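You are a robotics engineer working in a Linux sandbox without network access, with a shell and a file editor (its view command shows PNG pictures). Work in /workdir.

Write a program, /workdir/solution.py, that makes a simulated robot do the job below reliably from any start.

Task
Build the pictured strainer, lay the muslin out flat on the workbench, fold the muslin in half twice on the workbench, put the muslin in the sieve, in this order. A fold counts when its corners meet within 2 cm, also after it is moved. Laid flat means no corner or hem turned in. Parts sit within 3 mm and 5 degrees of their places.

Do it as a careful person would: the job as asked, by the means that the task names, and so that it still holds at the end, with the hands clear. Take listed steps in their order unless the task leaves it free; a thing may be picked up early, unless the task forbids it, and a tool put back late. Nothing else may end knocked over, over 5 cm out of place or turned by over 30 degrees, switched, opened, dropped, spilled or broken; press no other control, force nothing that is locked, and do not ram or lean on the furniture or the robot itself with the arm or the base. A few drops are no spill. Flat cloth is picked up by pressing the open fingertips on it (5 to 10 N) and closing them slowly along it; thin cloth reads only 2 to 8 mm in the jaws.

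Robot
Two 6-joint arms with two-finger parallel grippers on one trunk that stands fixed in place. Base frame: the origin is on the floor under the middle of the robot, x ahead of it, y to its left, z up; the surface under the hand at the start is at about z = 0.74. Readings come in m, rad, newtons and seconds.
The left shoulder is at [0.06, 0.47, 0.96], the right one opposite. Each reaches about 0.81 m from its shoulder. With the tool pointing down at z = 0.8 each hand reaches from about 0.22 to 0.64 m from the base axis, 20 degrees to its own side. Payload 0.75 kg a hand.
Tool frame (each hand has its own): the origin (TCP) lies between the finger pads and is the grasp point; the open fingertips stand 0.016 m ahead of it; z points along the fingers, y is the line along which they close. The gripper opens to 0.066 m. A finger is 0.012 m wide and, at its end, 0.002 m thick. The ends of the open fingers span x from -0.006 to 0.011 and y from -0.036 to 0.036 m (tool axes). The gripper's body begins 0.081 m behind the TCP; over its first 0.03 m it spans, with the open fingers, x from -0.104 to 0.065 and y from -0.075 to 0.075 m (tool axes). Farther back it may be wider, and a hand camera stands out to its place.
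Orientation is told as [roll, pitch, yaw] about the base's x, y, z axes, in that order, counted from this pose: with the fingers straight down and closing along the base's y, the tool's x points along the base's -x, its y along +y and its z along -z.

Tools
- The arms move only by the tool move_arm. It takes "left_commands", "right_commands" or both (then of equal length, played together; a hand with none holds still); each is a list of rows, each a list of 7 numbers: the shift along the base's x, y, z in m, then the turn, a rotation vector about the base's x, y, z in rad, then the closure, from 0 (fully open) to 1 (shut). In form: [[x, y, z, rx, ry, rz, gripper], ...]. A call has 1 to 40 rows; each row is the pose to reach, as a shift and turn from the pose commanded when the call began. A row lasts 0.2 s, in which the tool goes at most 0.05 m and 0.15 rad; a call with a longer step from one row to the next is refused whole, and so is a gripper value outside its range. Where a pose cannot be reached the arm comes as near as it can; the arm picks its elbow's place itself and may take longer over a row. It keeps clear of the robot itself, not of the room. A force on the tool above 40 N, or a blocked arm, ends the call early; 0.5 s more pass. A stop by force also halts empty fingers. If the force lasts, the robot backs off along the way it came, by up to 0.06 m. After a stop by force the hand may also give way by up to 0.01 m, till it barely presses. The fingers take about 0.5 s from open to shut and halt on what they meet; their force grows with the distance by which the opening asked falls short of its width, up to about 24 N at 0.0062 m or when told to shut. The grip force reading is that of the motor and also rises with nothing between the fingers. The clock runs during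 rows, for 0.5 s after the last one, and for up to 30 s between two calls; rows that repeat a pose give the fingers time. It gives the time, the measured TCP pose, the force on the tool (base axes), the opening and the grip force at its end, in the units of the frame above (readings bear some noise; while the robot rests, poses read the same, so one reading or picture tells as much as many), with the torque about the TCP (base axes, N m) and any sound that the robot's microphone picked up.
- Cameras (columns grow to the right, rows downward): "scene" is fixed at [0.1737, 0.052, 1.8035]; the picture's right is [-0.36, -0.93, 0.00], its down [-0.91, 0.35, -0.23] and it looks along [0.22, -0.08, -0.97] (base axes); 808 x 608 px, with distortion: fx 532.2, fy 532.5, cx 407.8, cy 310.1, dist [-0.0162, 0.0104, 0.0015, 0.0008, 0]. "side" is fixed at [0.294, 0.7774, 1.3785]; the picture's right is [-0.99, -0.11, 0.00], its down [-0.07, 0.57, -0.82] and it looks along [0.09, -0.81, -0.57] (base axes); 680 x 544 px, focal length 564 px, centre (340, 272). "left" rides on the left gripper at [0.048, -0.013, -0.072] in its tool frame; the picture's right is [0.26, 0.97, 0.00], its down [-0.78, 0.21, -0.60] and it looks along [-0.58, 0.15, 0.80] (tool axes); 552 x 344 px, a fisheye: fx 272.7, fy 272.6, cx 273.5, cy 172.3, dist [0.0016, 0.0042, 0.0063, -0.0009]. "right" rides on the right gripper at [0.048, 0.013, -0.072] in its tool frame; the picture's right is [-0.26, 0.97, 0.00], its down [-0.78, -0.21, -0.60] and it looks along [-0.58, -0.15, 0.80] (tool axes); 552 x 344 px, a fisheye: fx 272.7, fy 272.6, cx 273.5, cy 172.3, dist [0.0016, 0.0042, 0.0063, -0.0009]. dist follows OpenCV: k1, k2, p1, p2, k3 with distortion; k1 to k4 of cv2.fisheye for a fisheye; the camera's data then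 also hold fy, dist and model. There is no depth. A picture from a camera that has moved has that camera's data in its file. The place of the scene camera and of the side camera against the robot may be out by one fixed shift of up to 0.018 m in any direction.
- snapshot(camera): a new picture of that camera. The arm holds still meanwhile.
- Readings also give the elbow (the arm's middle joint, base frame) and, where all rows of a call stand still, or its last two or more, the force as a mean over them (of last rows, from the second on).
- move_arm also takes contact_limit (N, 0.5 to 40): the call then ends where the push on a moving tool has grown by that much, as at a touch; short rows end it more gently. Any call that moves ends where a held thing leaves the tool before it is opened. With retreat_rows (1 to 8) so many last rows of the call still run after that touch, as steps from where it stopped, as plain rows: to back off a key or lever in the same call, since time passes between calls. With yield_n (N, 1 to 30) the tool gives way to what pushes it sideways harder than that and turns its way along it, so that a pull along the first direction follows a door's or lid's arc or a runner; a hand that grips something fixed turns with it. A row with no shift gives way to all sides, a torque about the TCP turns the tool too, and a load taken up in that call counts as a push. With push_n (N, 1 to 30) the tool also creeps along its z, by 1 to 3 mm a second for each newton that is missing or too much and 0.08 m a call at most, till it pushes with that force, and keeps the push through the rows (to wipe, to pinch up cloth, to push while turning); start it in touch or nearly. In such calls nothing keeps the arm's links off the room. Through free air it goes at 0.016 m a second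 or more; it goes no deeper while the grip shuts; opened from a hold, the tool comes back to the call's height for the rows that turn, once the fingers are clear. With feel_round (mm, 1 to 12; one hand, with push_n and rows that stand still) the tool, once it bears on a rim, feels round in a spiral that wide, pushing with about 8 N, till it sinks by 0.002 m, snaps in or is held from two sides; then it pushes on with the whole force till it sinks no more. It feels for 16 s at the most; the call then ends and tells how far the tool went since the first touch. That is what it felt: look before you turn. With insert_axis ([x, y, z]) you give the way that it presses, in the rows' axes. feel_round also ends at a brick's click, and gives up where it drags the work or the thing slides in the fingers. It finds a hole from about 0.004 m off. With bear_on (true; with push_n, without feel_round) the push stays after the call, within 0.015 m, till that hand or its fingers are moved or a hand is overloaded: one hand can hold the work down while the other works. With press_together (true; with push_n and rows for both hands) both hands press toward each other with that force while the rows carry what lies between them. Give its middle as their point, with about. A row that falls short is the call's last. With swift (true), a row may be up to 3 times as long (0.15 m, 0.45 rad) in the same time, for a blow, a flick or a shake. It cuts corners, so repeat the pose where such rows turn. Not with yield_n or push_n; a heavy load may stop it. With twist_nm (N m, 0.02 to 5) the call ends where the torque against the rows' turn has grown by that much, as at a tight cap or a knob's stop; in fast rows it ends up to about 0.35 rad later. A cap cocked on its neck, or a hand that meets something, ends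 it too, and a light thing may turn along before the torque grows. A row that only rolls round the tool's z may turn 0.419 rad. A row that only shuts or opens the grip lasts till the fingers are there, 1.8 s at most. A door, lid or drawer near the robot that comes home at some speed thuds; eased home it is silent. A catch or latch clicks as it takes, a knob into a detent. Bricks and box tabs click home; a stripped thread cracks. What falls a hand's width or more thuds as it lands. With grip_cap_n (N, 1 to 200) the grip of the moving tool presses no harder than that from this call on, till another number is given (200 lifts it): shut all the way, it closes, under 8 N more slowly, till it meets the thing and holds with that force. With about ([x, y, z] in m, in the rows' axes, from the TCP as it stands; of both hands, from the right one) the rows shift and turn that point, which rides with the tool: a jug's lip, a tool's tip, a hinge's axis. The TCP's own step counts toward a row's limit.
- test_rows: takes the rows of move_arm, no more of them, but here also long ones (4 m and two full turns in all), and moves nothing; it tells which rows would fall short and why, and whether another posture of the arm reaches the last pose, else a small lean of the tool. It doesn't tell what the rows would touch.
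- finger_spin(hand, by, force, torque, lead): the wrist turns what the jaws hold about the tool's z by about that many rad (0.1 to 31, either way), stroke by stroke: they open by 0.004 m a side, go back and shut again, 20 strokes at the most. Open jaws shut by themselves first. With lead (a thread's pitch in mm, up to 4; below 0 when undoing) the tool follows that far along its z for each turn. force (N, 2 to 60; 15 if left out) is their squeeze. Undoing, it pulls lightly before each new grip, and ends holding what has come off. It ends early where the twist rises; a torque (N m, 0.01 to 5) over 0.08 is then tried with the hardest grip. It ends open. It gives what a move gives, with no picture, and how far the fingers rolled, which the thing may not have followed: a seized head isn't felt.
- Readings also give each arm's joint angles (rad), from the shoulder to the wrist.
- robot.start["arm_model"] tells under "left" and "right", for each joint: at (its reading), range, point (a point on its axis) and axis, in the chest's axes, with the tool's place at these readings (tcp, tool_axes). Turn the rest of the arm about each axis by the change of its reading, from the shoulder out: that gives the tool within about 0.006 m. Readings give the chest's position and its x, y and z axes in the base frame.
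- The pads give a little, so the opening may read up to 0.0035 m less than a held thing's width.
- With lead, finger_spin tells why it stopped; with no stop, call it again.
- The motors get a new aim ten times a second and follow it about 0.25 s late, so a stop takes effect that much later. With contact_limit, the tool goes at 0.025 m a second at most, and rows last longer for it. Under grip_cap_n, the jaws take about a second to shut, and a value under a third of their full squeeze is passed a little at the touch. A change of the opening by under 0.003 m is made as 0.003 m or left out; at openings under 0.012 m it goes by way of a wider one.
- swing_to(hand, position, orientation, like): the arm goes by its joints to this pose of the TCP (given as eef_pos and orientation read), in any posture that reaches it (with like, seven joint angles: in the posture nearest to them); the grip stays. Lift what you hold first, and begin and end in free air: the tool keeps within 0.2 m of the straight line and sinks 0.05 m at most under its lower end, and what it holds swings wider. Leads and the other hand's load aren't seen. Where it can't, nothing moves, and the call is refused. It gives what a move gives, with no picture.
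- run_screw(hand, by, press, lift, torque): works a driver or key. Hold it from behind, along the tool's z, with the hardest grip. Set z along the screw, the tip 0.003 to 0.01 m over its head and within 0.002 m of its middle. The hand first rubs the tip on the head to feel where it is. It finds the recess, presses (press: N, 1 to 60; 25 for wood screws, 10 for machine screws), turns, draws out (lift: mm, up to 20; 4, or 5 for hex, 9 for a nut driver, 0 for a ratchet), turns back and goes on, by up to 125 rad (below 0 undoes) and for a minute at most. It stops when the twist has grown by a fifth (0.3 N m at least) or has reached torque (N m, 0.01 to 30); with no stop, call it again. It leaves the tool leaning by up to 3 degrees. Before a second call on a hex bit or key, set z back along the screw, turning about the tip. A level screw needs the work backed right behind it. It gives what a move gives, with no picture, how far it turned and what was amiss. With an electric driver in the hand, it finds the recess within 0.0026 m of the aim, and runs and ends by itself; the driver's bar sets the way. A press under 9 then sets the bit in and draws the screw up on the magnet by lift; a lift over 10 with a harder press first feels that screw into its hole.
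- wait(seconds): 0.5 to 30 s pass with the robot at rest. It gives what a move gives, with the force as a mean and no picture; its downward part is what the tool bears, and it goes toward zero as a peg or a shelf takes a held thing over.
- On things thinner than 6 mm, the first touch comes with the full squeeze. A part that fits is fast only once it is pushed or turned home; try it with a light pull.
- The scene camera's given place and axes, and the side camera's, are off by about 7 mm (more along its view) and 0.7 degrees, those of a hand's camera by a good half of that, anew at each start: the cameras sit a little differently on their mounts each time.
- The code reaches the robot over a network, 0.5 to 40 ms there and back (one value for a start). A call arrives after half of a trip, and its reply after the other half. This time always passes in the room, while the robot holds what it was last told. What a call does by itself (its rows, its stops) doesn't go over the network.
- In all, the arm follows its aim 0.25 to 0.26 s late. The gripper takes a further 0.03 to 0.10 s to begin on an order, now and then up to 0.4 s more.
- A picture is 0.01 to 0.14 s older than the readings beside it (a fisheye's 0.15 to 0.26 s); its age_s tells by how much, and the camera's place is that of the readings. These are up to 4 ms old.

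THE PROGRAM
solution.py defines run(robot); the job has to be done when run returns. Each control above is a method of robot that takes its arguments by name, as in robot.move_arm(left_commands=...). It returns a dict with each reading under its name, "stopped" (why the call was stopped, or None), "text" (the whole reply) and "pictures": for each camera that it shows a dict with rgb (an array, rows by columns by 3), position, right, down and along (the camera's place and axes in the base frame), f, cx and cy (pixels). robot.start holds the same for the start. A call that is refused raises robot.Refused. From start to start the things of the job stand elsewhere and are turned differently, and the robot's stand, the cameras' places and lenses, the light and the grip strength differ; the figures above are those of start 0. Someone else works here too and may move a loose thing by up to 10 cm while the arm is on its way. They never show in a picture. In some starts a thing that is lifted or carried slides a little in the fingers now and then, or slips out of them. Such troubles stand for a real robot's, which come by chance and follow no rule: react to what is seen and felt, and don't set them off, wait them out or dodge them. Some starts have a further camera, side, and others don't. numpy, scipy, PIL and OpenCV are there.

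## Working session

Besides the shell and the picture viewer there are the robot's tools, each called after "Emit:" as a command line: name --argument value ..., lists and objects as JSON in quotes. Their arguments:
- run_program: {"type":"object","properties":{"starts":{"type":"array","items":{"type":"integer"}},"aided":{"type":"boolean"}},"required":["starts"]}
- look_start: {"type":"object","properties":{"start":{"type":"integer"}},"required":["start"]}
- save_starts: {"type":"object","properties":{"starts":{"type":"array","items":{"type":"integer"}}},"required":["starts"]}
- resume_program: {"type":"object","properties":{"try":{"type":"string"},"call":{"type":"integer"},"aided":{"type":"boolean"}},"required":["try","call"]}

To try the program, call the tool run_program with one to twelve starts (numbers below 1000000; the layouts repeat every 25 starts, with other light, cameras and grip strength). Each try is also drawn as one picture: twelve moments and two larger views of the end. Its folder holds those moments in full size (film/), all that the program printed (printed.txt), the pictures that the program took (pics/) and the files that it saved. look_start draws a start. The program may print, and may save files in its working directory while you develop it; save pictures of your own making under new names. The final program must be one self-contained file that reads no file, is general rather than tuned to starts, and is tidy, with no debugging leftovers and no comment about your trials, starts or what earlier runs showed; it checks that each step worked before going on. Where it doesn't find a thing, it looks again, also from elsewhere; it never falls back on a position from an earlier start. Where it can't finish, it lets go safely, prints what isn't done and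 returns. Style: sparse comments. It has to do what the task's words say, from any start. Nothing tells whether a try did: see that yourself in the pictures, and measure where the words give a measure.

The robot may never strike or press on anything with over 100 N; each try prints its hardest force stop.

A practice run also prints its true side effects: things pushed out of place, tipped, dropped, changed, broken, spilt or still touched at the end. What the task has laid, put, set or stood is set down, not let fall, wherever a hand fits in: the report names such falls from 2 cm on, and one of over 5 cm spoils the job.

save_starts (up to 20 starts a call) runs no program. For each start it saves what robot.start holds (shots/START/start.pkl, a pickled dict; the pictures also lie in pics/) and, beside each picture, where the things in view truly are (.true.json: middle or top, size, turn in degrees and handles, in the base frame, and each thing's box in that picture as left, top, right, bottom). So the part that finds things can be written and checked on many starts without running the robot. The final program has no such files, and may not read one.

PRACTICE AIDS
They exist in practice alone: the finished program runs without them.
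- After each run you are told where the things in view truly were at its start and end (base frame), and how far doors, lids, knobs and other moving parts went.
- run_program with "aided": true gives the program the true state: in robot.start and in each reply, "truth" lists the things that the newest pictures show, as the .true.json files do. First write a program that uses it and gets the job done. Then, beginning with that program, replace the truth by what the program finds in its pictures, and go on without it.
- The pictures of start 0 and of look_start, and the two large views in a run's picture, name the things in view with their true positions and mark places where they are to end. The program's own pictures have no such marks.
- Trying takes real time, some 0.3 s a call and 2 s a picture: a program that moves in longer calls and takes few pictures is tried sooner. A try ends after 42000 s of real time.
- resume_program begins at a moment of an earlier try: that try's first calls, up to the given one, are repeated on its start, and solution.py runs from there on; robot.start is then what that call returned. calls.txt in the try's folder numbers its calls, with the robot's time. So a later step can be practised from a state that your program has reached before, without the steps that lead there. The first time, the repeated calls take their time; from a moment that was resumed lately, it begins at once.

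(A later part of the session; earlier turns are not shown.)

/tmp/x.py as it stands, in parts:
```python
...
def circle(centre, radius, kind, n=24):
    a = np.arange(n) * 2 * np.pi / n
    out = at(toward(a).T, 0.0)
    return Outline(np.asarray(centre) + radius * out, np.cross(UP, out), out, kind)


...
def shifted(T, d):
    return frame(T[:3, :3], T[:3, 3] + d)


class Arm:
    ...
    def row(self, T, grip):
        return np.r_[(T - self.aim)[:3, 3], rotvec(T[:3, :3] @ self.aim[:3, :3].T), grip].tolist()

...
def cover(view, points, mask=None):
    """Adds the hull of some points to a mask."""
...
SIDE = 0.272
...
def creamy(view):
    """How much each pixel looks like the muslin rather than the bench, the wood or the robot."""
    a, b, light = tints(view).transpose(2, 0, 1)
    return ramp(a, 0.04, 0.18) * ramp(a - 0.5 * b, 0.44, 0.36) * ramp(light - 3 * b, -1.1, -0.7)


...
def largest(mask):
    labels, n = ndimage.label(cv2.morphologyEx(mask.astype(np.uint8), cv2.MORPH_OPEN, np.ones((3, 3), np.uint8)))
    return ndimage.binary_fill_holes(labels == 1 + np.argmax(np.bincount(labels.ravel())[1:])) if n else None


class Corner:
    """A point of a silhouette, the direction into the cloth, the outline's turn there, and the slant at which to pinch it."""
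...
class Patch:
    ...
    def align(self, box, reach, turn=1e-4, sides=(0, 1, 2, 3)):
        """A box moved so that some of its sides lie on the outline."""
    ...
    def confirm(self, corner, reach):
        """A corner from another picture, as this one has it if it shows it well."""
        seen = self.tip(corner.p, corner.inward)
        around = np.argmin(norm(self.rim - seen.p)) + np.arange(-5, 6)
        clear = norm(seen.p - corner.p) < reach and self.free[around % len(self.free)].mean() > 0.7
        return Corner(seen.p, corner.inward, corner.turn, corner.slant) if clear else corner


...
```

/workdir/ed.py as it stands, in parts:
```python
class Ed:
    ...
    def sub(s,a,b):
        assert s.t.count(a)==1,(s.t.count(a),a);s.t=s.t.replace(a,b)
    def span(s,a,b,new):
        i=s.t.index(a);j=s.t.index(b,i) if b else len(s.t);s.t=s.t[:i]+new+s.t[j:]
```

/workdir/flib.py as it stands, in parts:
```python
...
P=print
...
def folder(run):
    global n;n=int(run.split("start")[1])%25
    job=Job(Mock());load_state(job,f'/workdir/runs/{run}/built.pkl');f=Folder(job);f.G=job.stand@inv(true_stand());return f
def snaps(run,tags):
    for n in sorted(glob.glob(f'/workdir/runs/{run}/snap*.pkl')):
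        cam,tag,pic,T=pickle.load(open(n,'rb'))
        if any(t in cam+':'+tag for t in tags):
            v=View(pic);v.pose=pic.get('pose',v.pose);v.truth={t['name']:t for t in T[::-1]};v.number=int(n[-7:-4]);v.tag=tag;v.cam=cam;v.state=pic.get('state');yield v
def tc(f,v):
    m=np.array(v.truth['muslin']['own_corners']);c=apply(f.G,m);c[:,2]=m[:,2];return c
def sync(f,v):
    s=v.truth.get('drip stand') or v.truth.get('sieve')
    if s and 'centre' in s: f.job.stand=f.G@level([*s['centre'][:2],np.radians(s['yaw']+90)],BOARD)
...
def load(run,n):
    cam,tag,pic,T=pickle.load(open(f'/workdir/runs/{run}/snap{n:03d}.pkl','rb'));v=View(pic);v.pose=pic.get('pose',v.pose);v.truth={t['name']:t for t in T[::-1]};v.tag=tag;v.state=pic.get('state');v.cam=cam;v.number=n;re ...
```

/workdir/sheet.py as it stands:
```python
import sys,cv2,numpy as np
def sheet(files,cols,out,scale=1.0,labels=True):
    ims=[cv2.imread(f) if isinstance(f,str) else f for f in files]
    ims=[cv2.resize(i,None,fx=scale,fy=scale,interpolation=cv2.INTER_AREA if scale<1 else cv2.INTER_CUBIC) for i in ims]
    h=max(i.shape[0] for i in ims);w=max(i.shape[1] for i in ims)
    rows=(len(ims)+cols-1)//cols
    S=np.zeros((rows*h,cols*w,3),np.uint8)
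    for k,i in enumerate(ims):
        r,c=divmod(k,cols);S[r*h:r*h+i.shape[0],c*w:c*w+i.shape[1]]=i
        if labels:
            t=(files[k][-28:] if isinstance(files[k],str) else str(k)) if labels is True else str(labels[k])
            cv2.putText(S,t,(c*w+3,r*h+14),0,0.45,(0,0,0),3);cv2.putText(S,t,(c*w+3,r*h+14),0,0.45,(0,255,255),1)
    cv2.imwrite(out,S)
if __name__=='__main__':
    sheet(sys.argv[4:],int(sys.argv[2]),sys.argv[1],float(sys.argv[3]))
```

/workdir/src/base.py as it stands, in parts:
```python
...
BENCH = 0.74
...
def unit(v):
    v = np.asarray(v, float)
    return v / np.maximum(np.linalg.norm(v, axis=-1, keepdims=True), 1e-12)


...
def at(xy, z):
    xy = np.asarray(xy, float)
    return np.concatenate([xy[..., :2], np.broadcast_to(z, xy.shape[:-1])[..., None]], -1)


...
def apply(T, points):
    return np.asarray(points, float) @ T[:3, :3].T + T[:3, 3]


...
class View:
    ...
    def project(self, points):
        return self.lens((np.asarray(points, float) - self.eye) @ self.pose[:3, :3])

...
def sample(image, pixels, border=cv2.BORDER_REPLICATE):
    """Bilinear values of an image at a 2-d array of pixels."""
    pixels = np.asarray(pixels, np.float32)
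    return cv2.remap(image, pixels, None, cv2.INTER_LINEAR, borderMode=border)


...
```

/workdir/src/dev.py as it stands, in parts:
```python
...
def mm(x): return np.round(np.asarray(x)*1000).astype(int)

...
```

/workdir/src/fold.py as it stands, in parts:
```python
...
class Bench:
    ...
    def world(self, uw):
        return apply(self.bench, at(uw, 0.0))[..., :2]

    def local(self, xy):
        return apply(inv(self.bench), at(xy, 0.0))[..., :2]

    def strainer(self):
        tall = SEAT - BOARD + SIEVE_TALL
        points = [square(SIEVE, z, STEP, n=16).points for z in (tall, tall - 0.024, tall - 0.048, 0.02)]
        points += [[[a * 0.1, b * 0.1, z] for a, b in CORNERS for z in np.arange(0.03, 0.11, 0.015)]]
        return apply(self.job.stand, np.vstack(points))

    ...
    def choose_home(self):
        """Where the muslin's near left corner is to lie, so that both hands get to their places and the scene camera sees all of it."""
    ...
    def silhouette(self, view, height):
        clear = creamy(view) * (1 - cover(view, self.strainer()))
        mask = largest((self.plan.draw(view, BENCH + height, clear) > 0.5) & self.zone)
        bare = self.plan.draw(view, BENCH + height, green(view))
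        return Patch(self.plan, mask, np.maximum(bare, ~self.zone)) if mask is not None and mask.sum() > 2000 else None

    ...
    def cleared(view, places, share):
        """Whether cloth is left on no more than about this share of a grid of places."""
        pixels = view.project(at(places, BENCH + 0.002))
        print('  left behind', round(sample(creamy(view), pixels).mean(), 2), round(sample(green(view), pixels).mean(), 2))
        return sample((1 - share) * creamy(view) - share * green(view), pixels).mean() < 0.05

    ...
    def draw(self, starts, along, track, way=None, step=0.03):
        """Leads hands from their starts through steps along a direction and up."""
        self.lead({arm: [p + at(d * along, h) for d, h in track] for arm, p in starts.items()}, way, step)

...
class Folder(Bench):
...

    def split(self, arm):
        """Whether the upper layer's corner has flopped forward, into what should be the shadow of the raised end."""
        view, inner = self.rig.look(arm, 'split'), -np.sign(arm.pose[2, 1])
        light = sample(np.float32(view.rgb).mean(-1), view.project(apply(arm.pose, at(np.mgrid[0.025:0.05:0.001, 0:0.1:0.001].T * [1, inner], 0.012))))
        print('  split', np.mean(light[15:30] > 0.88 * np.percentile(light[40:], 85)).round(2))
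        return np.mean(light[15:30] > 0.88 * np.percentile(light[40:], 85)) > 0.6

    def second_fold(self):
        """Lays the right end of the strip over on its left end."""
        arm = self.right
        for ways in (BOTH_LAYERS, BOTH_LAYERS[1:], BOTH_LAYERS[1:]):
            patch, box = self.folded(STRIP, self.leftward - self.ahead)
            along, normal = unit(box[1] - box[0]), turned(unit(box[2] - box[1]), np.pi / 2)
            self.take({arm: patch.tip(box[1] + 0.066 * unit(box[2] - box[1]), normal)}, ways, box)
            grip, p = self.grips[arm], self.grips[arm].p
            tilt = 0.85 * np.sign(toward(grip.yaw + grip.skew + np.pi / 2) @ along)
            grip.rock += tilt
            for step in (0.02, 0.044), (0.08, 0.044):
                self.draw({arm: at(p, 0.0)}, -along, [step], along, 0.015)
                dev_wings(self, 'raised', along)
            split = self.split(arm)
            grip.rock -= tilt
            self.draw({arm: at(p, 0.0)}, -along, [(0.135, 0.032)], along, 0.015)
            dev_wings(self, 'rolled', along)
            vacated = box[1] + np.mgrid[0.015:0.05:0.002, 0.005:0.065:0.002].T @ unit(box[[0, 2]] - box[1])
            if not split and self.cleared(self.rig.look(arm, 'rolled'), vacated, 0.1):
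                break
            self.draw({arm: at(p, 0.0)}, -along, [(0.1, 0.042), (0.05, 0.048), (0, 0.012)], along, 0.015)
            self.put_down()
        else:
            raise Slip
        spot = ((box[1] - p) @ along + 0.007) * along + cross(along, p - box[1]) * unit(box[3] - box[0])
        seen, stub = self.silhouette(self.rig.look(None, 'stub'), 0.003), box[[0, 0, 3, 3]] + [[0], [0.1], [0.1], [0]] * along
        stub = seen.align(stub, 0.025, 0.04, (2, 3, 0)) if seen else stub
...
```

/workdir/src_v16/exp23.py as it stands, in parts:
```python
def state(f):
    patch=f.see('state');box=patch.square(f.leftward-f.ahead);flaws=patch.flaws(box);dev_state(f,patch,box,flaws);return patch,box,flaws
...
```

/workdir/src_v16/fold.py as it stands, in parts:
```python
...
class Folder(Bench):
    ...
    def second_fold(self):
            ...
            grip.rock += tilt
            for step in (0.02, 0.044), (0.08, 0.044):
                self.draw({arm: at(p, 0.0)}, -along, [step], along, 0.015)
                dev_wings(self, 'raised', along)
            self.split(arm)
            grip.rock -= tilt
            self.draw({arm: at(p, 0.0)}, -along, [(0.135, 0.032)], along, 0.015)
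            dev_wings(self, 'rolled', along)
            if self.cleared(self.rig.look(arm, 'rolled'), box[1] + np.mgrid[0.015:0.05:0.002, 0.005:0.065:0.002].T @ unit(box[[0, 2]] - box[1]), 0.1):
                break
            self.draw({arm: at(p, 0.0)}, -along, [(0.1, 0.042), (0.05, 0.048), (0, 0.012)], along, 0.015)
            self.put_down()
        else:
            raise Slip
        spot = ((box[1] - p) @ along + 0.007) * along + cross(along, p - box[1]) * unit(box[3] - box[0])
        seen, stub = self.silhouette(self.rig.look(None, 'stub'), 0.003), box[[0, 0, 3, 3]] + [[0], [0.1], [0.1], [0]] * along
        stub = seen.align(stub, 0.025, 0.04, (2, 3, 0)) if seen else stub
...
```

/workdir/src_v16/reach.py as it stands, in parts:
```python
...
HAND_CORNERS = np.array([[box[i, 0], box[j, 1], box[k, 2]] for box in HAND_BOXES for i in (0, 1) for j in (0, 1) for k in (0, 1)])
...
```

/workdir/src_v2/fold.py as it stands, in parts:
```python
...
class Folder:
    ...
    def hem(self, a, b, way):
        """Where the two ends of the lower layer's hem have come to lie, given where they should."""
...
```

```bash
cd /workdir && sed -n 120,204p src/dev.py; cat src/main.py; cat src/job.py; cat src/cloth.py
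```

```text
    with open('build.txt','a') as f: f.write(' '.join(str(x) for x in a)+'\n')
def resumed(robot,run='031'):
    old=pickle.load(open(f'/workdir/shots/{start_no()%25}/start.pkl','rb'))
    robot.start['pictures']=old['pictures']
    for k in old: robot.start.setdefault(k,old[k])
    job=Job(robot);load_state(job,f'/workdir/runs/{run}_start{start_no()}/built.pkl')
    f=Folder(job);job.rig.clock=0
    f.follow_strainer();f.home=f.choose_home();f.withdraw()
    return f
def measure(f,xy):
    arm=f.right;T=f.hands.stances({arm:f.wish(arm,xy,0.0)})[arm];f.visit({arm:shifted(T,0.03*UP)},grip=0.9);f.rig.go(arm,shifted(T,0.008*UP),step=0.015);z=[]
    for n in (5,15):
        f.rig.play({arm:[T]*3},forces={arm:[-0.7*n*UP,-n*UP,-n*UP]},dogged=True);z.append(round((arm.tip[2]-BENCH)*1000,1))
    f.rig.go(arm,shifted(T,0.03*UP),step=0.015,gain=0);return [float(x) for x in z]

def dev_held(f):
    c=true_corners(f);B=f.bench[:3,:3]
    print('  held',*[a.name[0]+' '+' '.join(str(mm((p-a.tip)@B)) for p in c[np.argsort(c[:,2])] if norm(p-a.tip)<.07) for a in f.rig.arms])
def dev_inspect(f,box,ks,tag):
    ends={arm:Corner(box[k],unit(box.mean(0)-box[k] if len(ks)<2 else unit(box[k-1]-box[k])+unit(box[k-3]-box[k])),slant=arm.side*np.pi/4*(len(ks)>1)) for arm,k in ks.items()}
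    if not f.can_pinch(ends): return print('  no inspect')
    f.visit({arm:shifted(T,0.04*UP-0.02*at(T[:2,2],0.0)-0.017*e) for arm,(T,e) in f.grasps(ends,AT_HEM[0]).items()},grip=0.0)
    for arm in ends: f.rig.look(arm,tag)
    f.withdraw(*ends)
def layers(f):
    c=true_corners(f);a,b=DEV.get('low',(0,1));d=(b-a)%4;return c[[a,(a-d)%4,(b+d)%4,b]]
def dev_low(f,spot):
    a=f.left;f.rig.look(a,'low');p=apply(a.pose,[0,a.width/2,TIP]);print('  low',mm([*(f.local(p[:2])-spot),p[2]-BENCH]),'tips',*[mm([*(f.local(c[:2])-spot),c[2]-BENCH]) for c in layers(f)])
def dev_scooped(f):
    a=f.left;f.rig.look(a,'pinched')
    print('  scooped',round(a.width*1000,1),*[mm((p-a.tip)@a.pose[:3,:3]) for p in layers(f)],'#',len(LOG))
def dev_jut(f,tip,goal,box):
    print('  jutted',mm(f.local(tip)-f.local(goal)),'true',mm(f.local(layers(f)[0,:2])-f.local(goal)),round(np.degrees(heading(box[1]-box[0])-heading(-f.leftward))),'#',len(LOG))
def endgame(f):
    f.second_fold();dev_tips(f,'fold2')
    f.pick_up();f.carry();f.rig.look(f.left,'inspect3');f.withdraw();dev_tips(f,'end');print('DONE',f.in_sieve())
    trace_build('  end', dev_sieve(None, f.rig.look()), [dev_leg(None, None, c)[1:] for c in CORNERS])
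def from_strip(robot,run):
    f=resumed(robot,run);c=true_corners(f);o=np.argsort(-c[:,1]);a=min(o[:2],key=lambda k:c[k,2]);DEV['low']=[a,[k for k in o[2:] if (k-a)%2][0]]
    dev_tips(f,'fold1');return f
def dev_count():
    DEV['count']=DEV.get('count',0)+1;return True
def failed(e):
    import traceback;print('FAIL',repr(e),[(x.name,x.lineno) for x in traceback.extract_tb(e.__traceback__)])

report=print
def dev_begin(w):
    if isinstance(w,Folder):
        save_state(w.job,'built.pkl');print('built',round(w.rig.clock),'home',mm(w.local(w.home)));DEV['limit']=w.rig.clock+LIMIT
def dev_end(job):
    print('DONE',round(job.rig.clock));trace_build('  end', dev_sieve(None, job.rig.look()), [dev_leg(None, None, c)[1:] for c in CORNERS])
LIMIT=1000
def dev_enough(f):
    print('ACCEPT',round(f.rig.clock));return f.rig.clock>DEV['limit']-260

def _slip(self):
    import sys;print('  SLIP',sys._getframe(1).f_code.co_name)
Slip.__init__=_slip

VARS={}
def var(name,default):
    return VARS.get(name,default)
def dev_wings(f,tag,along):
    a=f.right;f.rig.look(a,tag);f.rig.look(None,tag);c=layers(f)
    print('  '+tag,round(a.width*1000,1),'tilt',round(yaw_and_tilt(a.pose)[1]@along,2),*[mm([*(f.local(p[:2])-f.local(a.tip[:2])),p[2]-BENCH]) for p in c[2:]],'#',len(LOG))

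def rays(self, pixels):
    seen = (np.asarray(pixels, float) - self.c) / self.f
    if self.fisheye:
        r = np.maximum(norm(seen), 1e-9)
        angle = r
        for _ in range(6):
            angle = r / self._gain(angle)
        q = np.concatenate([seen * (np.sin(angle) / r)[..., None], np.cos(angle)[..., None]], -1)
    else:
        xy = seen
        for _ in range(6):
            xy = xy + seen - self._bend(xy)
        q = unit(at(xy, 1.0))
    return q @ self.pose[:3, :3].T

def ground(self, pixels, z):
    d = self.rays(pixels)
    return self.eye + d * ((z - self.eye[2]) / np.minimum(d[..., 2], -1e-3))[..., None]
View.rays,View.ground=rays,ground


STEPS = ['building the strainer', 'laying the muslin out flat', 'folding it in half twice', 'putting it in the sieve']


def run(robot):
    job, worker = Job(robot), None
    try:
        for kind in Builder, Folder:
            worker = kind(job)
            dev_begin(worker)
            worker.work()
    except Exception as trouble:
        failed(trouble)
        report(f"Not done: {', '.join(STEPS[job.done:])} ({trouble}).")
        for step in ([worker.put_down] if worker else []) + [job.park]:
                step()
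    dev_end(job)


class Job:
    def __init__(self, robot):
        self.rig = Rig(robot)
        self.left, self.right = self.rig.arms
        self.stand = self.board = None
        self.done = 0

    def rest(self, arm):
        return frame(rotz(arm.side * 0.2) @ DOWN, [0.22, arm.side * 0.55, 1.1])

    def park(self, *arms):
        arms = [arm for arm in arms or self.rig.arms if apart(arm.pose, self.rest(arm))[0] > 0.03 or not arm.synced]
        paths = {arm: [shifted(arm.pose, max(1.0 - arm.p[2], 0) * UP), self.rest(arm)] for arm in arms if arm.synced or arm.p[2] < 0.97}
        if paths:
            self.rig.move(paths, step=0.048)
        for arm in arms:
            if not arm.synced:
                self.rig.swing(arm, self.rest(arm))

    def calibrate(self):
        for _ in range(3):
            self.park()
            self.rig.scene_pose = None
            scene = self.rig.look()
            stand, seen = find_stand(scene)
            if seen < 0.45:
                continue
            survey = Survey(self.rig, scene, stand)
            for arm in self.rig.arms:
                good = survey.calibrate(arm)
                self.park(arm)
                if not good:
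                    break
            else:
                self.stand, self.board = survey.part(0, survey.x), survey.part(1, survey.x)
                return
        raise Failure('the drip stand was not found')

    def relocate(self):
        """Parks the hands and follows the stand and the board if they have been moved."""
        self.park()
        view = self.rig.look()
        near = locate(view, STAND_EDGES, flat(self.stand), BOARD, 0.009, 0.06)
        stand, seen = near if near[1] > 0.55 else max(near, find_stand(view), key=lambda fit: fit[1])
        if seen > 0.4 and norm(apply(stand, STAND_EDGES.points) - apply(self.stand, STAND_EDGES.points)).max() > 0.003:
            self.stand = stand
        board, sure = locate(view, BOARD_EDGES, flat(self.board), BOARD, 0.009, 0.06)
        if sure < 0.5:
            board, sure = locate(view, BOARD_EDGES, flat(self.stand @ BOARD_FROM_STAND), BOARD, 0.03, 0.15)
        trace_build('relocate', seen, sure, (stand - self.stand)[:2, 3] * 1000, (board - self.board)[:2, 3] * 1000)
        if sure > 0.5 and apart(board, self.board)[0] > 0.003:
            self.board = board


SIDE = 0.272


def cross(a, b):
    return a[..., 0] * b[..., 1] - a[..., 1] * b[..., 0]


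def turned(v, a):
    return v @ spin(2, a)[:2, :2].T


def line_through(points):
    fit = cv2.fitLine(np.float32(points * 1000), cv2.DIST_L1, 0, 0.01, 0.01).ravel().astype(float)
    return fit[2:] / 1000, fit[:2]


def meeting(first, second):
    (p, d), (q, e) = first, second
    return p + d * cross(q - p, e) / (cross(d, e) or 1e-9)


def creamy(view):
    """How much each pixel looks like the muslin rather than the bench, the wood or the robot."""
    a, b, light = tints(view).transpose(2, 0, 1)
    return ramp(a, 0.04, 0.18) * ramp(a - 0.5 * b, 0.44, 0.36) * ramp(light - 3 * b, -1.1, -0.7)


def green(view):
    return ramp(tints(view)[..., 0], 0.13, 0.07)


def largest(mask):
    labels, n = ndimage.label(cv2.morphologyEx(mask.astype(np.uint8), cv2.MORPH_OPEN, np.ones((3, 3), np.uint8)))
    return ndimage.binary_fill_holes(labels == 1 + np.argmax(np.bincount(labels.ravel())[1:])) if n else None


class Corner:
    """A point of a silhouette, the direction into the cloth, the outline's turn there, and the slant at which to pinch it."""

    def __init__(self, p, inward, turn=np.pi / 2, slant=0.0):
        self.p, self.inward, self.turn, self.slant = p, inward, turn, slant

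    def slanted(self, slant):
        return Corner(self.p, self.inward, self.turn, slant)


class Patch:
    """The muslin's silhouette, as an anticlockwise line of points a millimetre apart; free marks those beside bare bench."""

    def __init__(self, plan, mask, bare):
        self.plan, self.mask, self.bare, self.area = plan, np.float32(mask), np.float32(bare * ~mask), mask.sum() * plan.step ** 2
        self.middle = plan.world(np.argwhere(mask).mean(0)[::-1])
        rim = max(cv2.findContours(mask.astype(np.uint8), cv2.RETR_EXTERNAL, cv2.CHAIN_APPROX_NONE)[0], key=len)[:, 0]
        rim = ndimage.gaussian_filter1d(plan.world(rim), 1.5, axis=0, mode='wrap')
        rim = rim if cross(rim, np.roll(rim, -1, 0)).sum() > 0 else rim[::-1]
        rim = np.vstack([rim, rim[:1]])
        run = np.r_[0, np.cumsum(norm(np.diff(rim, axis=0)))]
        self.rim = np.stack([np.interp(np.arange(0, run[-1], 0.001), run, rim[:, k]) for k in (0, 1)], -1)
        self.along = unit(np.roll(self.rim, -4, 0) - np.roll(self.rim, 4, 0))
        outside = self.rim + 0.005 * self.along[:, ::-1] * [1, -1]
        self.free = sample(self.bare, plan.cell(outside)[None], cv2.BORDER_CONSTANT)[0] > 0.5

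    def corners(self, n=15, least=0.5):
        back, ahead = np.roll(self.rim, n, 0) - self.rim, np.roll(self.rim, -n, 0) - self.rim
        turn = np.arctan2(cross(-back, ahead), np.sum(-back * ahead, -1))
        peaks = np.flatnonzero((turn == ndimage.maximum_filter1d(turn, 2 * n - 5, mode='wrap')) & (turn > least))
        return [Corner(self.rim[i], unit(unit(back[i]) + unit(ahead[i])), turn[i]) for i in peaks]

    def edge(self, a, b, reach, trim=0.15):
        """The points of the outline that run along the middle of a line."""
        way = unit(b - a)
        share = (self.rim - a) @ way / norm(b - a)
        return self.rim[self.free & (np.abs(share - 0.5) < 0.5 - trim) & (np.abs(cross(way, self.rim - a)) < reach) & (self.along @ way > 0.8)]

    def quad(self, first):
        """Where the four sides would meet if they ran on straight, anticlockwise from the corner that lies furthest one way."""
        box = cv2.boxPoints(cv2.minAreaRect(np.float32(self.rim * 1000))).astype(float) / 1000
        box = box if cross(box[1] - box[0], box[2] - box[1]) > 0 else box[::-1]
        box, lines = np.roll(box, -np.argmax(box @ first), 0), []
        for a, b in zip(box, np.roll(box, -1, 0)):
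            points = self.edge(a, b, 0.05)
            lines.append(line_through(points if len(points) > 30 else np.array([a, b])))
        return np.array([meeting(lines[k], lines[k - 1]) for k in range(4)])

    def square(self, first):
        """The square that the cloth would fill if it lay flat, anticlockwise from the corner that lies furthest one way."""
        rim, out = self.rim[::3], self.along[::3, ::-1] * [1, -1]

        def place(axis):
            s = rim @ axis
            ends = s.min() + SIDE / 2, s.max() - SIDE / 2
            middles = np.arange(min(ends) - 0.02, max(ends) + 0.02, 0.002)
            beyond = np.abs(s - middles[:, None]) - SIDE / 2
            score = np.sum((np.abs(out @ axis) > 0.97) * (1 - 0.2 * out @ first) * np.exp(-(beyond / 0.004) ** 2) - (beyond > 0.007), 1)
            return score.max(), middles[np.argmax(score)] * axis

        angles = np.radians(np.arange(180))
        scores, middles = zip(*map(place, toward(angles).T))
        k = np.argmax(np.add(scores[:90], scores[90:]))
        middle, axes = middles[k] + middles[k + 90], SIDE / 2 * toward(angles[[k, k + 90]]).T

        def shape(x):
            return np.array([[1 + x[3], x[5] + x[2]], [x[5] - x[2], 1 + x[4]]]) @ axes

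        def beyond(x):
            return (np.abs((rim - middle - x[:2]) @ inv(shape(x))).max(1) - 1) * SIDE / 2

        x, _ = solve(beyond, np.zeros(6), [0.01, 0.01, 0.05, 0.01, 0.01, 0.006], np.full(len(rim), 8e3), 0.005)
        box = middle + x[:2] + np.array([[1, 1], [-1, 1], [-1, -1], [1, -1]]) @ shape(x)
        return np.roll(box, -np.argmax(box @ first), 0)

    def align(self, box, reach, turn=1e-4, sides=(0, 1, 2, 3)):
        """A box moved so that some of its sides lie on the outline."""
        rows, misses, middle = [np.zeros(3)], [0.0], box.mean(0)
        for k in sides:
            points, normal = self.edge(box[k], box[k - 3], reach, 0.07), turned(unit(box[k - 3] - box[k]), np.pi / 2)
            rows += [[*normal, cross(p - middle, normal)] for p in points]
            misses += list((points - box[k]) @ normal)
        x, rows = np.zeros(3), np.array(rows)
        for scale in (reach, 0.005):
            x, _ = solve(lambda x: rows @ x - misses, x, [reach / 2, reach / 2, turn], np.full(len(rows), 2e4), scale)
        return middle + x[:2] + turned(box - middle, x[2])

    def flaws(self, box, reach=SIDE / 2):
        """For each corner of a box, the side of a square as large as what the cloth lacks or has too much near it."""
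        cells = np.stack(np.meshgrid(*[np.arange(-0.02, reach, 0.001)] * 2), -1)
        depth, out = cells.min(-1), []
        for k, p in enumerate(box):
            sides = box[[k - 1, k - 3]] - p
            filled, bare = (sample(layer, self.plan.cell(p + cells @ unit(sides))) for layer in (self.mask, self.bare))
            wrong = bare * (depth > 0.003 + 0.02 * cells.max(-1)) + filled * (depth < -0.005)
            out.append(0.001 * np.sqrt(np.sum(wrong * np.all(cells < norm(sides) / 2, -1))))
        return np.array(out)

    def tip(self, p, inward):
        """The outermost point of the outline along a line through p."""
        return Corner(self.rim[np.argmin((self.rim - p) @ inward + 0.7 * np.abs(cross(inward, self.rim - p)))], inward)

    def tips(self, quad):
        return [self.tip(p, unit(unit(quad[k - 1] - p) + unit(quad[k - 3] - p))) for k, p in enumerate(quad)]

    def bluntness(self, corner):
        """How far a corner stays short of where the hems on either side of it would meet."""
        around = np.roll(self.rim, -np.argmin(norm(self.rim - corner.p)), 0)
        return (corner.p - meeting(line_through(around[18:50]), line_through(around[-50:-18]))) @ corner.inward

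    def confirm(self, corner, reach):
        """A corner from another picture, as this one has it if it shows it well."""
        seen = self.tip(corner.p, corner.inward)
        around = np.argmin(norm(self.rim - seen.p)) + np.arange(-5, 6)
        clear = norm(seen.p - corner.p) < reach and self.free[around % len(self.free)].mean() > 0.7
        return Corner(seen.p, corner.inward, corner.turn, corner.slant) if clear else corner
```

```bash
cd /workdir && grep -n "HAND_BOXES\|def cover\|HAND_CORNERS" src/{base,edges,arm,reach,parts,calib,cloth,job,build}.py | head -20; sed -n '/^def cover/,/^$/p' src/{base,edges,arm,reach,parts,calib}.py; sed -n '/^HAND_BOXES/,/^$/p' src/{base,edges,arm,reach,parts,calib}.py; cat t105.py; cat t107.py; cat t108.py; cat flib.py
```

```text
src/reach.py:4:HAND_BOXES = np.array([[[-0.011, -0.024, -0.025], [0.011, 0.024, -0.005]], [[-0.022, -0.05, -0.081], [0.022, 0.05, -0.03]],
src/reach.py:8:HAND_CORNERS = np.array([[box[i, 0], box[j, 1], box[k, 2]] for box in HAND_BOXES for i in (0, 1) for j in (0, 1) for k in (0, 1)])
src/reach.py:42:    beyond = np.maximum(HAND_BOXES[:, 0] - local, local - HAND_BOXES[:, 1])
src/reach.py:48:    x, _, z = apply(T, HAND_CORNERS[8:]).T
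src/reach.py:64:    a, b = (np.float32((HAND_CORNERS @ T[:, :3, :3].transpose(0, 2, 1) + T[:, None, :3, 3]) @ normals.T) for T in (first, second))
src/parts.py:101:def cover(view, points, mask=None):
def cover(view, points, mask=None):
    """Adds the hull of some points to a mask."""
    mask = np.zeros((view.h, view.w), np.uint8) if mask is None else mask
    hull = cv2.convexHull(np.clip(view.project(points), -3000, 3000).astype(np.int32))
    cv2.fillConvexPoly(mask, hull, 1)
    cv2.polylines(mask, [hull], True, 1, 5)
    return mask

HAND_BOXES = np.array([[[-0.011, -0.024, -0.025], [0.011, 0.024, -0.005]], [[-0.022, -0.05, -0.081], [0.022, 0.05, -0.03]],
                       [[-0.037, -0.075, -0.115], [0.037, 0.075, -0.081]], [[0.0, -0.028, -0.1], [0.066, 0.028, -0.06]],
                       [[-0.108, -0.03, -0.14], [0.0, 0.03, -0.078]], [[-0.04, -0.045, -0.24], [0.04, 0.045, -0.115]]])
HAND_PLAY = np.array([0, 0, 0, 0, 0.013, 0.003])
HAND_CORNERS = np.array([[box[i, 0], box[j, 1], box[k, 2]] for box in HAND_BOXES for i in (0, 1) for j in (0, 1) for k in (0, 1)])

from flib import *
ims=[];lab=[]
for r,k in [('084_start172',101),('084_start172',99),('084_start172',172),('084_start165',97),('084_start154',184),('084_start154',101)]:
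    f=self=folder(r);v=load(r,k);sync(f,v);f.home=f.choose_home();width=SIDE
    goal = self.berth + np.array([[0, 0], [width, 0], [width, 0.1], [0, 0.1]]) @ [-self.leftward, self.ahead]
    patch=f.silhouette(v,.003);hem=patch.align(goal,.04,.04,(3,0,1))
    u,w=np.mgrid[.0:-.26:-.001,-.08:-.56:-.001];W=f.world(np.stack([u,w],-1));im=sample(v.rgb,v.project(at(W,BENCH+.003)))[...,::-1].copy()
    def px(c): a,b=f.local(c[:2]);return int((-.08-b)*1000),int(-a*1000)
    for p,fr in zip(patch.rim,patch.free): cv2.circle(im,px(p),0,(0,255,255) if fr else (0,0,255),-1)
    cv2.polylines(im,[np.array([px(c) for c in hem])],True,(255,0,0),1);cv2.polylines(im,[np.array([px(c) for c in goal])],True,(255,255,255),1)
    ims.append(im);lab.append(r[9:]+' %d'%k)
sheet(ims,3,'/workdir/v/a.png',1,lab)
from flib import *
np.set_printoptions(linewidth=200,suppress=True,precision=1)
rows=[]
for d in sorted(glob.glob('runs/0[789]*_start*')):
    if d[5:8] not in sys.argv[1:]: continue
    r=d[5:];L=[l.strip() for l in open(d+'/log.txt')];f=folder(r)
    for i,s in enumerate(L):
        if not s.startswith('RAW1'): continue
        n=nums(s[4:]);k=n[-1]
        try: v=load(r,k+1)
        except: continue
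        if v.tag!='folded': continue
        sync(f,v);patch=f.silhouette(v,.005);box=patch.quad(f.leftward-f.ahead);c=tc(f,v)
        along=unit(box[2]-box[3]);away=turned(along,np.pi/2)
        left=c[np.argsort(c[:,:2]@along)[:2]];o=(f.local(left[1,:2])-f.local(left[0,:2]))*1000
        if norm(o-n[1:3])>norm(-o-n[1:3]): left=left[::-1]
        b=left[0,:2]
        def fold_at(p):
            x=(patch.rim-p)@along;y=(patch.rim-p)@away;return np.median(y[(x>.01)&(x<.05)&(y>.07)])
        def hem_at(p):
            x=(patch.rim-p)@along;y=(patch.rim-p)@away;return np.median(y[(x>.04)&(x<.08)&(y<.06)])
        h=load(r,k-2);a=f.left;f.rig.look=lambda *a,h=h:h
        near=f.close_up(a,b+.02*unit(along+away));t=Corner(b,unit(along+away));t2=near.confirm(t,.03) if near else t
        j=next((j for j in range(i,len(L)) if L[j].startswith('state')),len(L));F=next((x for x in L[i:j] if x.startswith('FOLD2')),'')
        fin=(nums(F[5:])[3]+nums(F[5:])[4])*.707 if F else np.nan
        rows.append([fold_at(b)*1000,hem_at(b)*1000,(t2.p-b)@away*1000 if t2 is not t else np.nan,n[1],n[6],fin])
        if F or d[5:8]=='084': P(r[:3],r[9:],k,np.array(rows[-1]))
R=np.array(rows);R=R[~np.isnan(R[:,5])]
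for cols in ([0],[3],[0,3],[0,3,4],[0,1],[1]):
    A=np.c_[R[:,cols],np.ones(len(R))];x=np.linalg.lstsq(A,R[:,5],rcond=None)[0];P(cols,x.round(2).tolist(),(A@x-R[:,5]).std().round(1))
P(R[:,5].std())
from flib import *
np.set_printoptions(linewidth=200,suppress=True,precision=0)
rows=[]
for d in sorted(glob.glob('runs/0[789]*_start*')):
    if d[5:8] not in sys.argv[1:]: continue
    r=d[5:];L=[l.strip() for l in open(d+'/log.txt')];f=folder(r)
    for i,s in enumerate(L):
        if not s.startswith('RAW1'): continue
        n=nums(s[4:]);k=n[-1]
        try: v=load(r,k+1)
        except: continue
        if v.tag!='folded': continue
        def last(k): return next((x for x in L[:i][::-1] if x.startswith(k)),'')
        sync(f,v);patch=f.silhouette(v,.005);box=patch.quad(f.leftward-f.ahead);c=tc(f,v)
        along=unit(box[2]-box[3]);away=turned(along,np.pi/2);ax=np.array([away,along])
        idx=np.argsort(c[:,:2]@along)[:2];o=(f.local(c[idx[1],:2])-f.local(c[idx[0],:2]))*1000
        if norm(o-n[1:3])>norm(-o-n[1:3]): idx=idx[::-1]
        b=c[idx[0],:2]
        x=(patch.rim-b)@along;y=(patch.rim-b)@away;W=np.median(y[(x>.01)&(x<.05)&(y>.07)])
        out=[]
        for j in (6,4,2):
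            h=load(r,k-j);a=f.left;f.rig.look=lambda *a,h=h:h;bb=tc(f,h)[idx[0],:2] if 'muslin' in h.truth else b
            near=f.close_up(a,bb+.02*unit(along+away));t=Corner(bb,unit(along+away));t2=near.confirm(t,.03) if near else t
            out.append('%d,%d'%tuple(mm(ax@(t2.p-bb))) if t2 is not t else '-')
        T=h.state['left']['pose'];yaw,tilt=yaw_and_tilt(T);top=tc(f,h)[idx[1]]
        pl=[x for x in L[:i] if x.startswith('pinch') and ' l' in x][-1]
        P(r[9:],k,pl[6:14],'seen',*[f'{o:6}' for o in out],'hand',mm(ax@(tip_of(T)[:2]-b)),mm(tip_of(T)[2]-BENCH),'top-hand',mm(ax@(top-tip_of(T))[:2]),mm(top[2]-BENCH),'yaw',round(np.degrees(wrap(yaw-heading(away)))),'W',mm(W),'r1',n[1])
# offline Folder from a run's built.pkl
import sys,os,pickle,glob,json,numpy as np
P=print
from sheet import sheet
_src=open('/workdir/mock.py').read()
exec(open('/workdir/solution.py').read().replace('def run(robot)','def run_(robot)'))
exec(_src[_src.index('class Mock'):_src.index('robot=Mock()')])
print=P
def folder(run):
    global n;n=int(run.split("start")[1])%25
    job=Job(Mock());load_state(job,f'/workdir/runs/{run}/built.pkl');f=Folder(job);f.G=job.stand@inv(true_stand());return f
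def snaps(run,tags):
    for n in sorted(glob.glob(f'/workdir/runs/{run}/snap*.pkl')):
        cam,tag,pic,T=pickle.load(open(n,'rb'))
        if any(t in cam+':'+tag for t in tags):
            v=View(pic);v.pose=pic.get('pose',v.pose);v.truth={t['name']:t for t in T[::-1]};v.number=int(n[-7:-4]);v.tag=tag;v.cam=cam;v.state=pic.get('state');yield v
def tc(f,v):
    m=np.array(v.truth['muslin']['own_corners']);c=apply(f.G,m);c[:,2]=m[:,2];return c
def sync(f,v):
    s=v.truth.get('drip stand') or v.truth.get('sieve')
    if s and 'centre' in s: f.job.stand=f.G@level([*s['centre'][:2],np.radians(s['yaw']+90)],BOARD)
import re
def nums(s): return [int(x) for x in re.findall(r'-?\d+',s)]
def load(run,n):
    cam,tag,pic,T=pickle.load(open(f'/workdir/runs/{run}/snap{n:03d}.pkl','rb'));v=View(pic);v.pose=pic.get('pose',v.pose);v.truth={t['name']:t for t in T[::-1]};v.tag=tag;v.state=pic.get('state');v.cam=cam;v.number=n;return v
```

```bash
cd /workdir && cp -r src src_v17 && cat > e3.py <<'EOF'
from ed import *
with Ed('fold.py') as e:
    e.span("    def split(self, arm):", "    def second_fold(self):", "")
    e.sub("            split = self.split(arm)\n", "")
    e.sub("if not split and self.cleared(", "if self.cleared(")
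    e.sub("""        clear = creamy(view) * (1 - cover(view, self.strainer()))
        mask = largest((self.plan.draw(view, BENCH + height, clear) > 0.5) & self.zone)
""", """        hidden = cover(view, self.strainer())
        for arm in [] if view.fisheye else self.rig.arms:
            cover(view, apply(arm.pose, PALE_PLATE), hidden)
        mask = largest((self.plan.draw(view, BENCH + height, creamy(view) * (1 - hidden)) > 0.5) & self.zone)
""")
with Ed('reach.py') as e:
    e.sub("for k in (0, 1)])\n", "for k in (0, 1)])\nPALE_PLATE = HAND_CORNERS[32:40]\n")
EOF
cat ed.py; python3 e3.py; grep -n "def second_fold" -B3 -A3 src/fold.py; ./mk.sh src/dev.py src/main.py
cat > t109.py <<'EOF'
from flib import *
import flib
np.set_printoptions(linewidth=200,suppress=True,precision=0)
ims=[];lab=[];E=[]
def poses(f,v,on=True):
    for a in f.rig.arms: a.__class__.pose=property(lambda s:s._p);a._p=v.state[a.name]['pose'] if on else shifted(v.state[a.name]['pose'],np.array([0,.9,0]))
def half(self,v):
    width=SIDE
    goal = self.berth + np.array([[0, 0], [width, 0], [width, 0.1], [0, 0.1]]) @ [-self.leftward, self.ahead]
    patch=self.silhouette(v,.003);hem=patch.align(goal,.04,.04,(3,0,1))
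    tips = [patch.confirm(Corner(p, unit(self.ahead - arm.side * self.leftward)), 0.03) for arm, p in zip(self.rig.arms, hem)]
    flaws = patch.flaws(hem + [[0], [0], [0.1], [0.1]] * unit(hem[3] - hem[0]), 0.07)[:2]
    return patch,hem,tips,flaws
if __name__=='__main__':
  for d in sorted(glob.glob('runs/084_start*')):
    r=d[5:];f=folder(r)
    for v in snaps(r,['scene:half']):
        sync(f,v);f.home=f.choose_home();c=tc(f,v);low=c[np.argsort(c[:,2])[:2]];low=low[np.argsort(-low[:,1])][:,:2];row=[]
        for on in (0,1):
            poses(f,v,on);patch,hem,tips,flaws=half(f,v);row.append(np.r_[mm(f.local(low)-f.local(np.array([t.p for t in tips]))).ravel(),mm(flaws)])
        E.append(row)
        if np.abs(row[0]-row[1]).max()>4 or np.abs(row[1][:4]).max()>10:
            P(r[9:],v.number,*row)
            u,w=np.mgrid[.0:-.26:-.001,-.08:-.56:-.001];W=f.world(np.stack([u,w],-1));im=sample(v.rgb,v.project(at(W,BENCH+.003)))[...,::-1].copy()
            def px(c): a,b=f.local(c[:2]);return int((-.08-b)*1000),int(-a*1000)
            for p,fr in zip(patch.rim,patch.free): cv2.circle(im,px(p),0,(0,255,255) if fr else (0,0,255),-1)
            for p in low: cv2.circle(im,px(p),4,(255,0,255),1)
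            for t in tips: cv2.circle(im,px(t.p),2,(255,255,255),-1)
            cv2.polylines(im,[np.array([px(c) for c in hem])],True,(255,0,0),1);ims.append(im);lab.append(r[9:]+' %d'%v.number)
  E=np.array(E);P(len(E),np.sqrt((E**2).mean(0)))
  sheet(ims[:12],3,'/workdir/v/a.png',1,lab)
EOF
python3 t109.py
```

```text
class Ed:
    def __init__(s,name): s.name='/workdir/src/'+name;s.t=open(s.name).read()
    def __enter__(s): return s
    def __exit__(s,e,*a):
        if not e: open(s.name,'w').write(s.t)
    def sub(s,a,b):
        assert s.t.count(a)==1,(s.t.count(a),a);s.t=s.t.replace(a,b)
    def span(s,a,b,new):
        i=s.t.index(a);j=s.t.index(b,i) if b else len(s.t);s.t=s.t[:i]+new+s.t[j:]
595-            raise Slip
596-        return patch, box
597-
598:    def second_fold(self):
599-        """Lays the right end of the strip over on its left end."""
600-        arm = self.right
601-        for ways in (BOTH_LAYERS, BOTH_LAYERS[1:], BOTH_LAYERS[1:]):Traceback (most recent call last):
  File "/workdir/t109.py", line 16, in <module>
    r=d[5:];f=folder(r)
              ~~~~~~^^^
  File "/workdir/flib.py", line 11, in folder
    job=Job(Mock());load_state(job,f'/workdir/runs/{run}/built.pkl');f=Folder(job);f.G=job.stand@inv(true_stand());return f
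            ~~~~^^
  File "<string>", line 4, in __init__
  File "<string>", line 364, in __init__
  File "/workdir/t109.py", line 6, in <lambda>
    for a in f.rig.arms: a.__class__.pose=property(lambda s:s._p);a._p=v.state[a.name]['pose'] if on else shifted(v.state[a.name]['pose'],np.array([0,.9,0]))
                                                            ^^^^
AttributeError: 'Arm' object has no attribute '_p'. Did you mean: 'p'?
```

```bash
cd /workdir && sed -i 's/    for a in f.rig.arms: a.__class__.pose=property(lambda s:s._p);a._p=/    for a in f.rig.arms: a.__class__=Posed;a._p=/; s/^def poses(f,v,on=True):/class Posed(Arm): pose=property(lambda s:s._p)\ndef poses(f,v,on=True):/' t109.py && python3 t109.py
```

```text
153 204 [-28  -4  -2  16   0   1] [-28  -4  -3  17   1   0]
154 97 [12 -2  7 -2  3 27] [14 -2  6 -1  4  0]
154 98 [11 -1  6 -2  1 26] [13 -1  6 -2  1  0]
154 99 [12 -1  6 -1  1 26] [13 -1  6 -1  1  0]
154 100 [11 -1  7 -2  0 25] [12 -1  6 -2  0  0]
154 101 [11 -1  6 -3  0 25] [12 -1  6 -3  0  0]
154 152 [ 34 -13   4   1  10  21] [ 33 -13   5   0  11   0]
154 153 [ 31 -14   4   0   5  22] [ 31 -14   5   0   5   0]
154 154 [ 24 -13   6   0   6  25] [ 29 -12   5   1   5   0]
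154 155 [ 23 -14   6  -1   9  25] [ 28 -13   5   0   9   0]
154 156 [ 22 -13   6   0   6  25] [ 26 -13   5   0   6   0]
154 180 [18 -8  4 -1  0 28] [ 18 -18   7  -9   1   0]
154 181 [22 -9  3  0  0 26] [ 22 -10   4  -1   1   0]
154 182 [23 -8  3  0  0 25] [23 -9  3  0  0  0]
154 183 [21 -8  4  0  8 24] [21 -9  4  0  8  0]
154 184 [22 -7  3  0  7 24] [23 -8  4  0  7  0]
165 96 [ 2  8 -2  1  8  0] [ 2  8 -2  0  1  0]
165 97 [ 1  5 -2  1 19  0] [ 5  3 -2  1  1  0]
172 98 [  6 -18   5 -15  20   0] [  6 -10   5  -7   9   0]
172 99 [ 1  3  6  1 24  0] [  5 -12   6 -10   8   0]
172 100 [ 1  2  7  1 21  0] [  6 -13   6 -10  11   0]
172 101 [  6 -29   5 -26  14   0] [  5 -10   6  -7   6   0]
172 142 [  5 -57  37 -46  40   0] [  7 -47  35 -38  37   7]
172 143 [-1  1 24 -1 16 20] [  6 -30  26 -24  24   7]
172 144 [ -6   0  21 -15  17   9] [ -1   2  21 -15  17   9]
172 170 [ 3  5  3  3 12  1] [11  4  3  2 14  0]
172 171 [ 3  6  3  3 24  1] [7 3 2 3 2 0]
172 172 [ 3  6  3  3 16  0] [7 3 3 3 1 0]
174 145 [ 3  8  2  0  1 10] [3 8 2 0 1 0]
174 192 [ 9 13  4  2 10 14] [ 9 14  4  2 10 14]
103 [[ 9.  8.  6.  7.  9. 11.]
 [10.  8.  6.  6.  8.  6.]]
```

View /workdir/v/a.png

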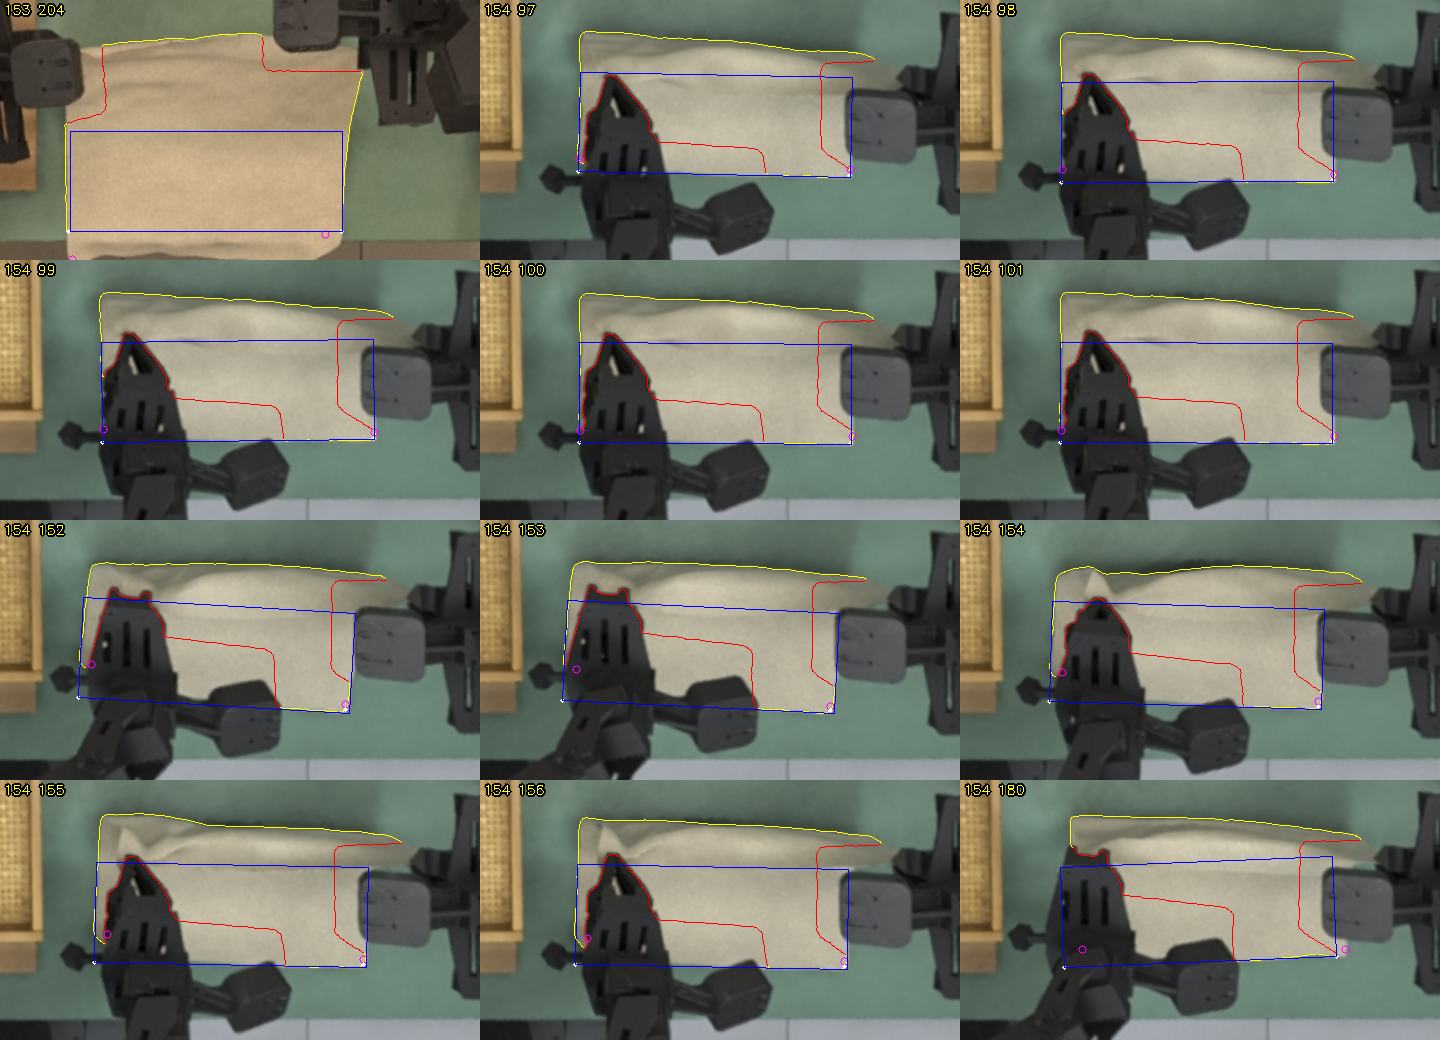

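```bash
cd /workdir && cat > t110.py <<'EOF'
from flib import *
ims=[];lab=[]
PL=np.array([[x,y,z] for x in (-.108,-.055) for y in (-.028,.028) for z in (-.13,-.10)])
for r,k in [('084_start172',101),('084_start172',172),('084_start165',97),('084_start154',184),('084_start154',101),('084_start153',204),('084_start174',145)]:
    v=load(r,k)
    for a in ('left','right'):
        T=v.state[a]['pose'];c=v.project(apply(T,PL)).mean(0).astype(int)
        im=cv2.resize(cv2.getRectSubPix(v.rgb[...,::-1].copy(),(81,81),tuple(map(float,c))),None,fx=3,fy=3)
        for z,col in ((-.13,(0,0,255)),(-.10,(0,255,0))):
            q=(v.project(apply(T,PL[PL[:,2]==z]))-c+40.5)*3
            cv2.polylines(im,[cv2.convexHull(q.astype(np.int32))],True,col,1)
        ims.append(im);lab.append(r[9:]+a[0])
sheet(ims,5,'/workdir/v/a.png',1,lab)
EOF
python3 t110.py
```

```text
(no output)
```

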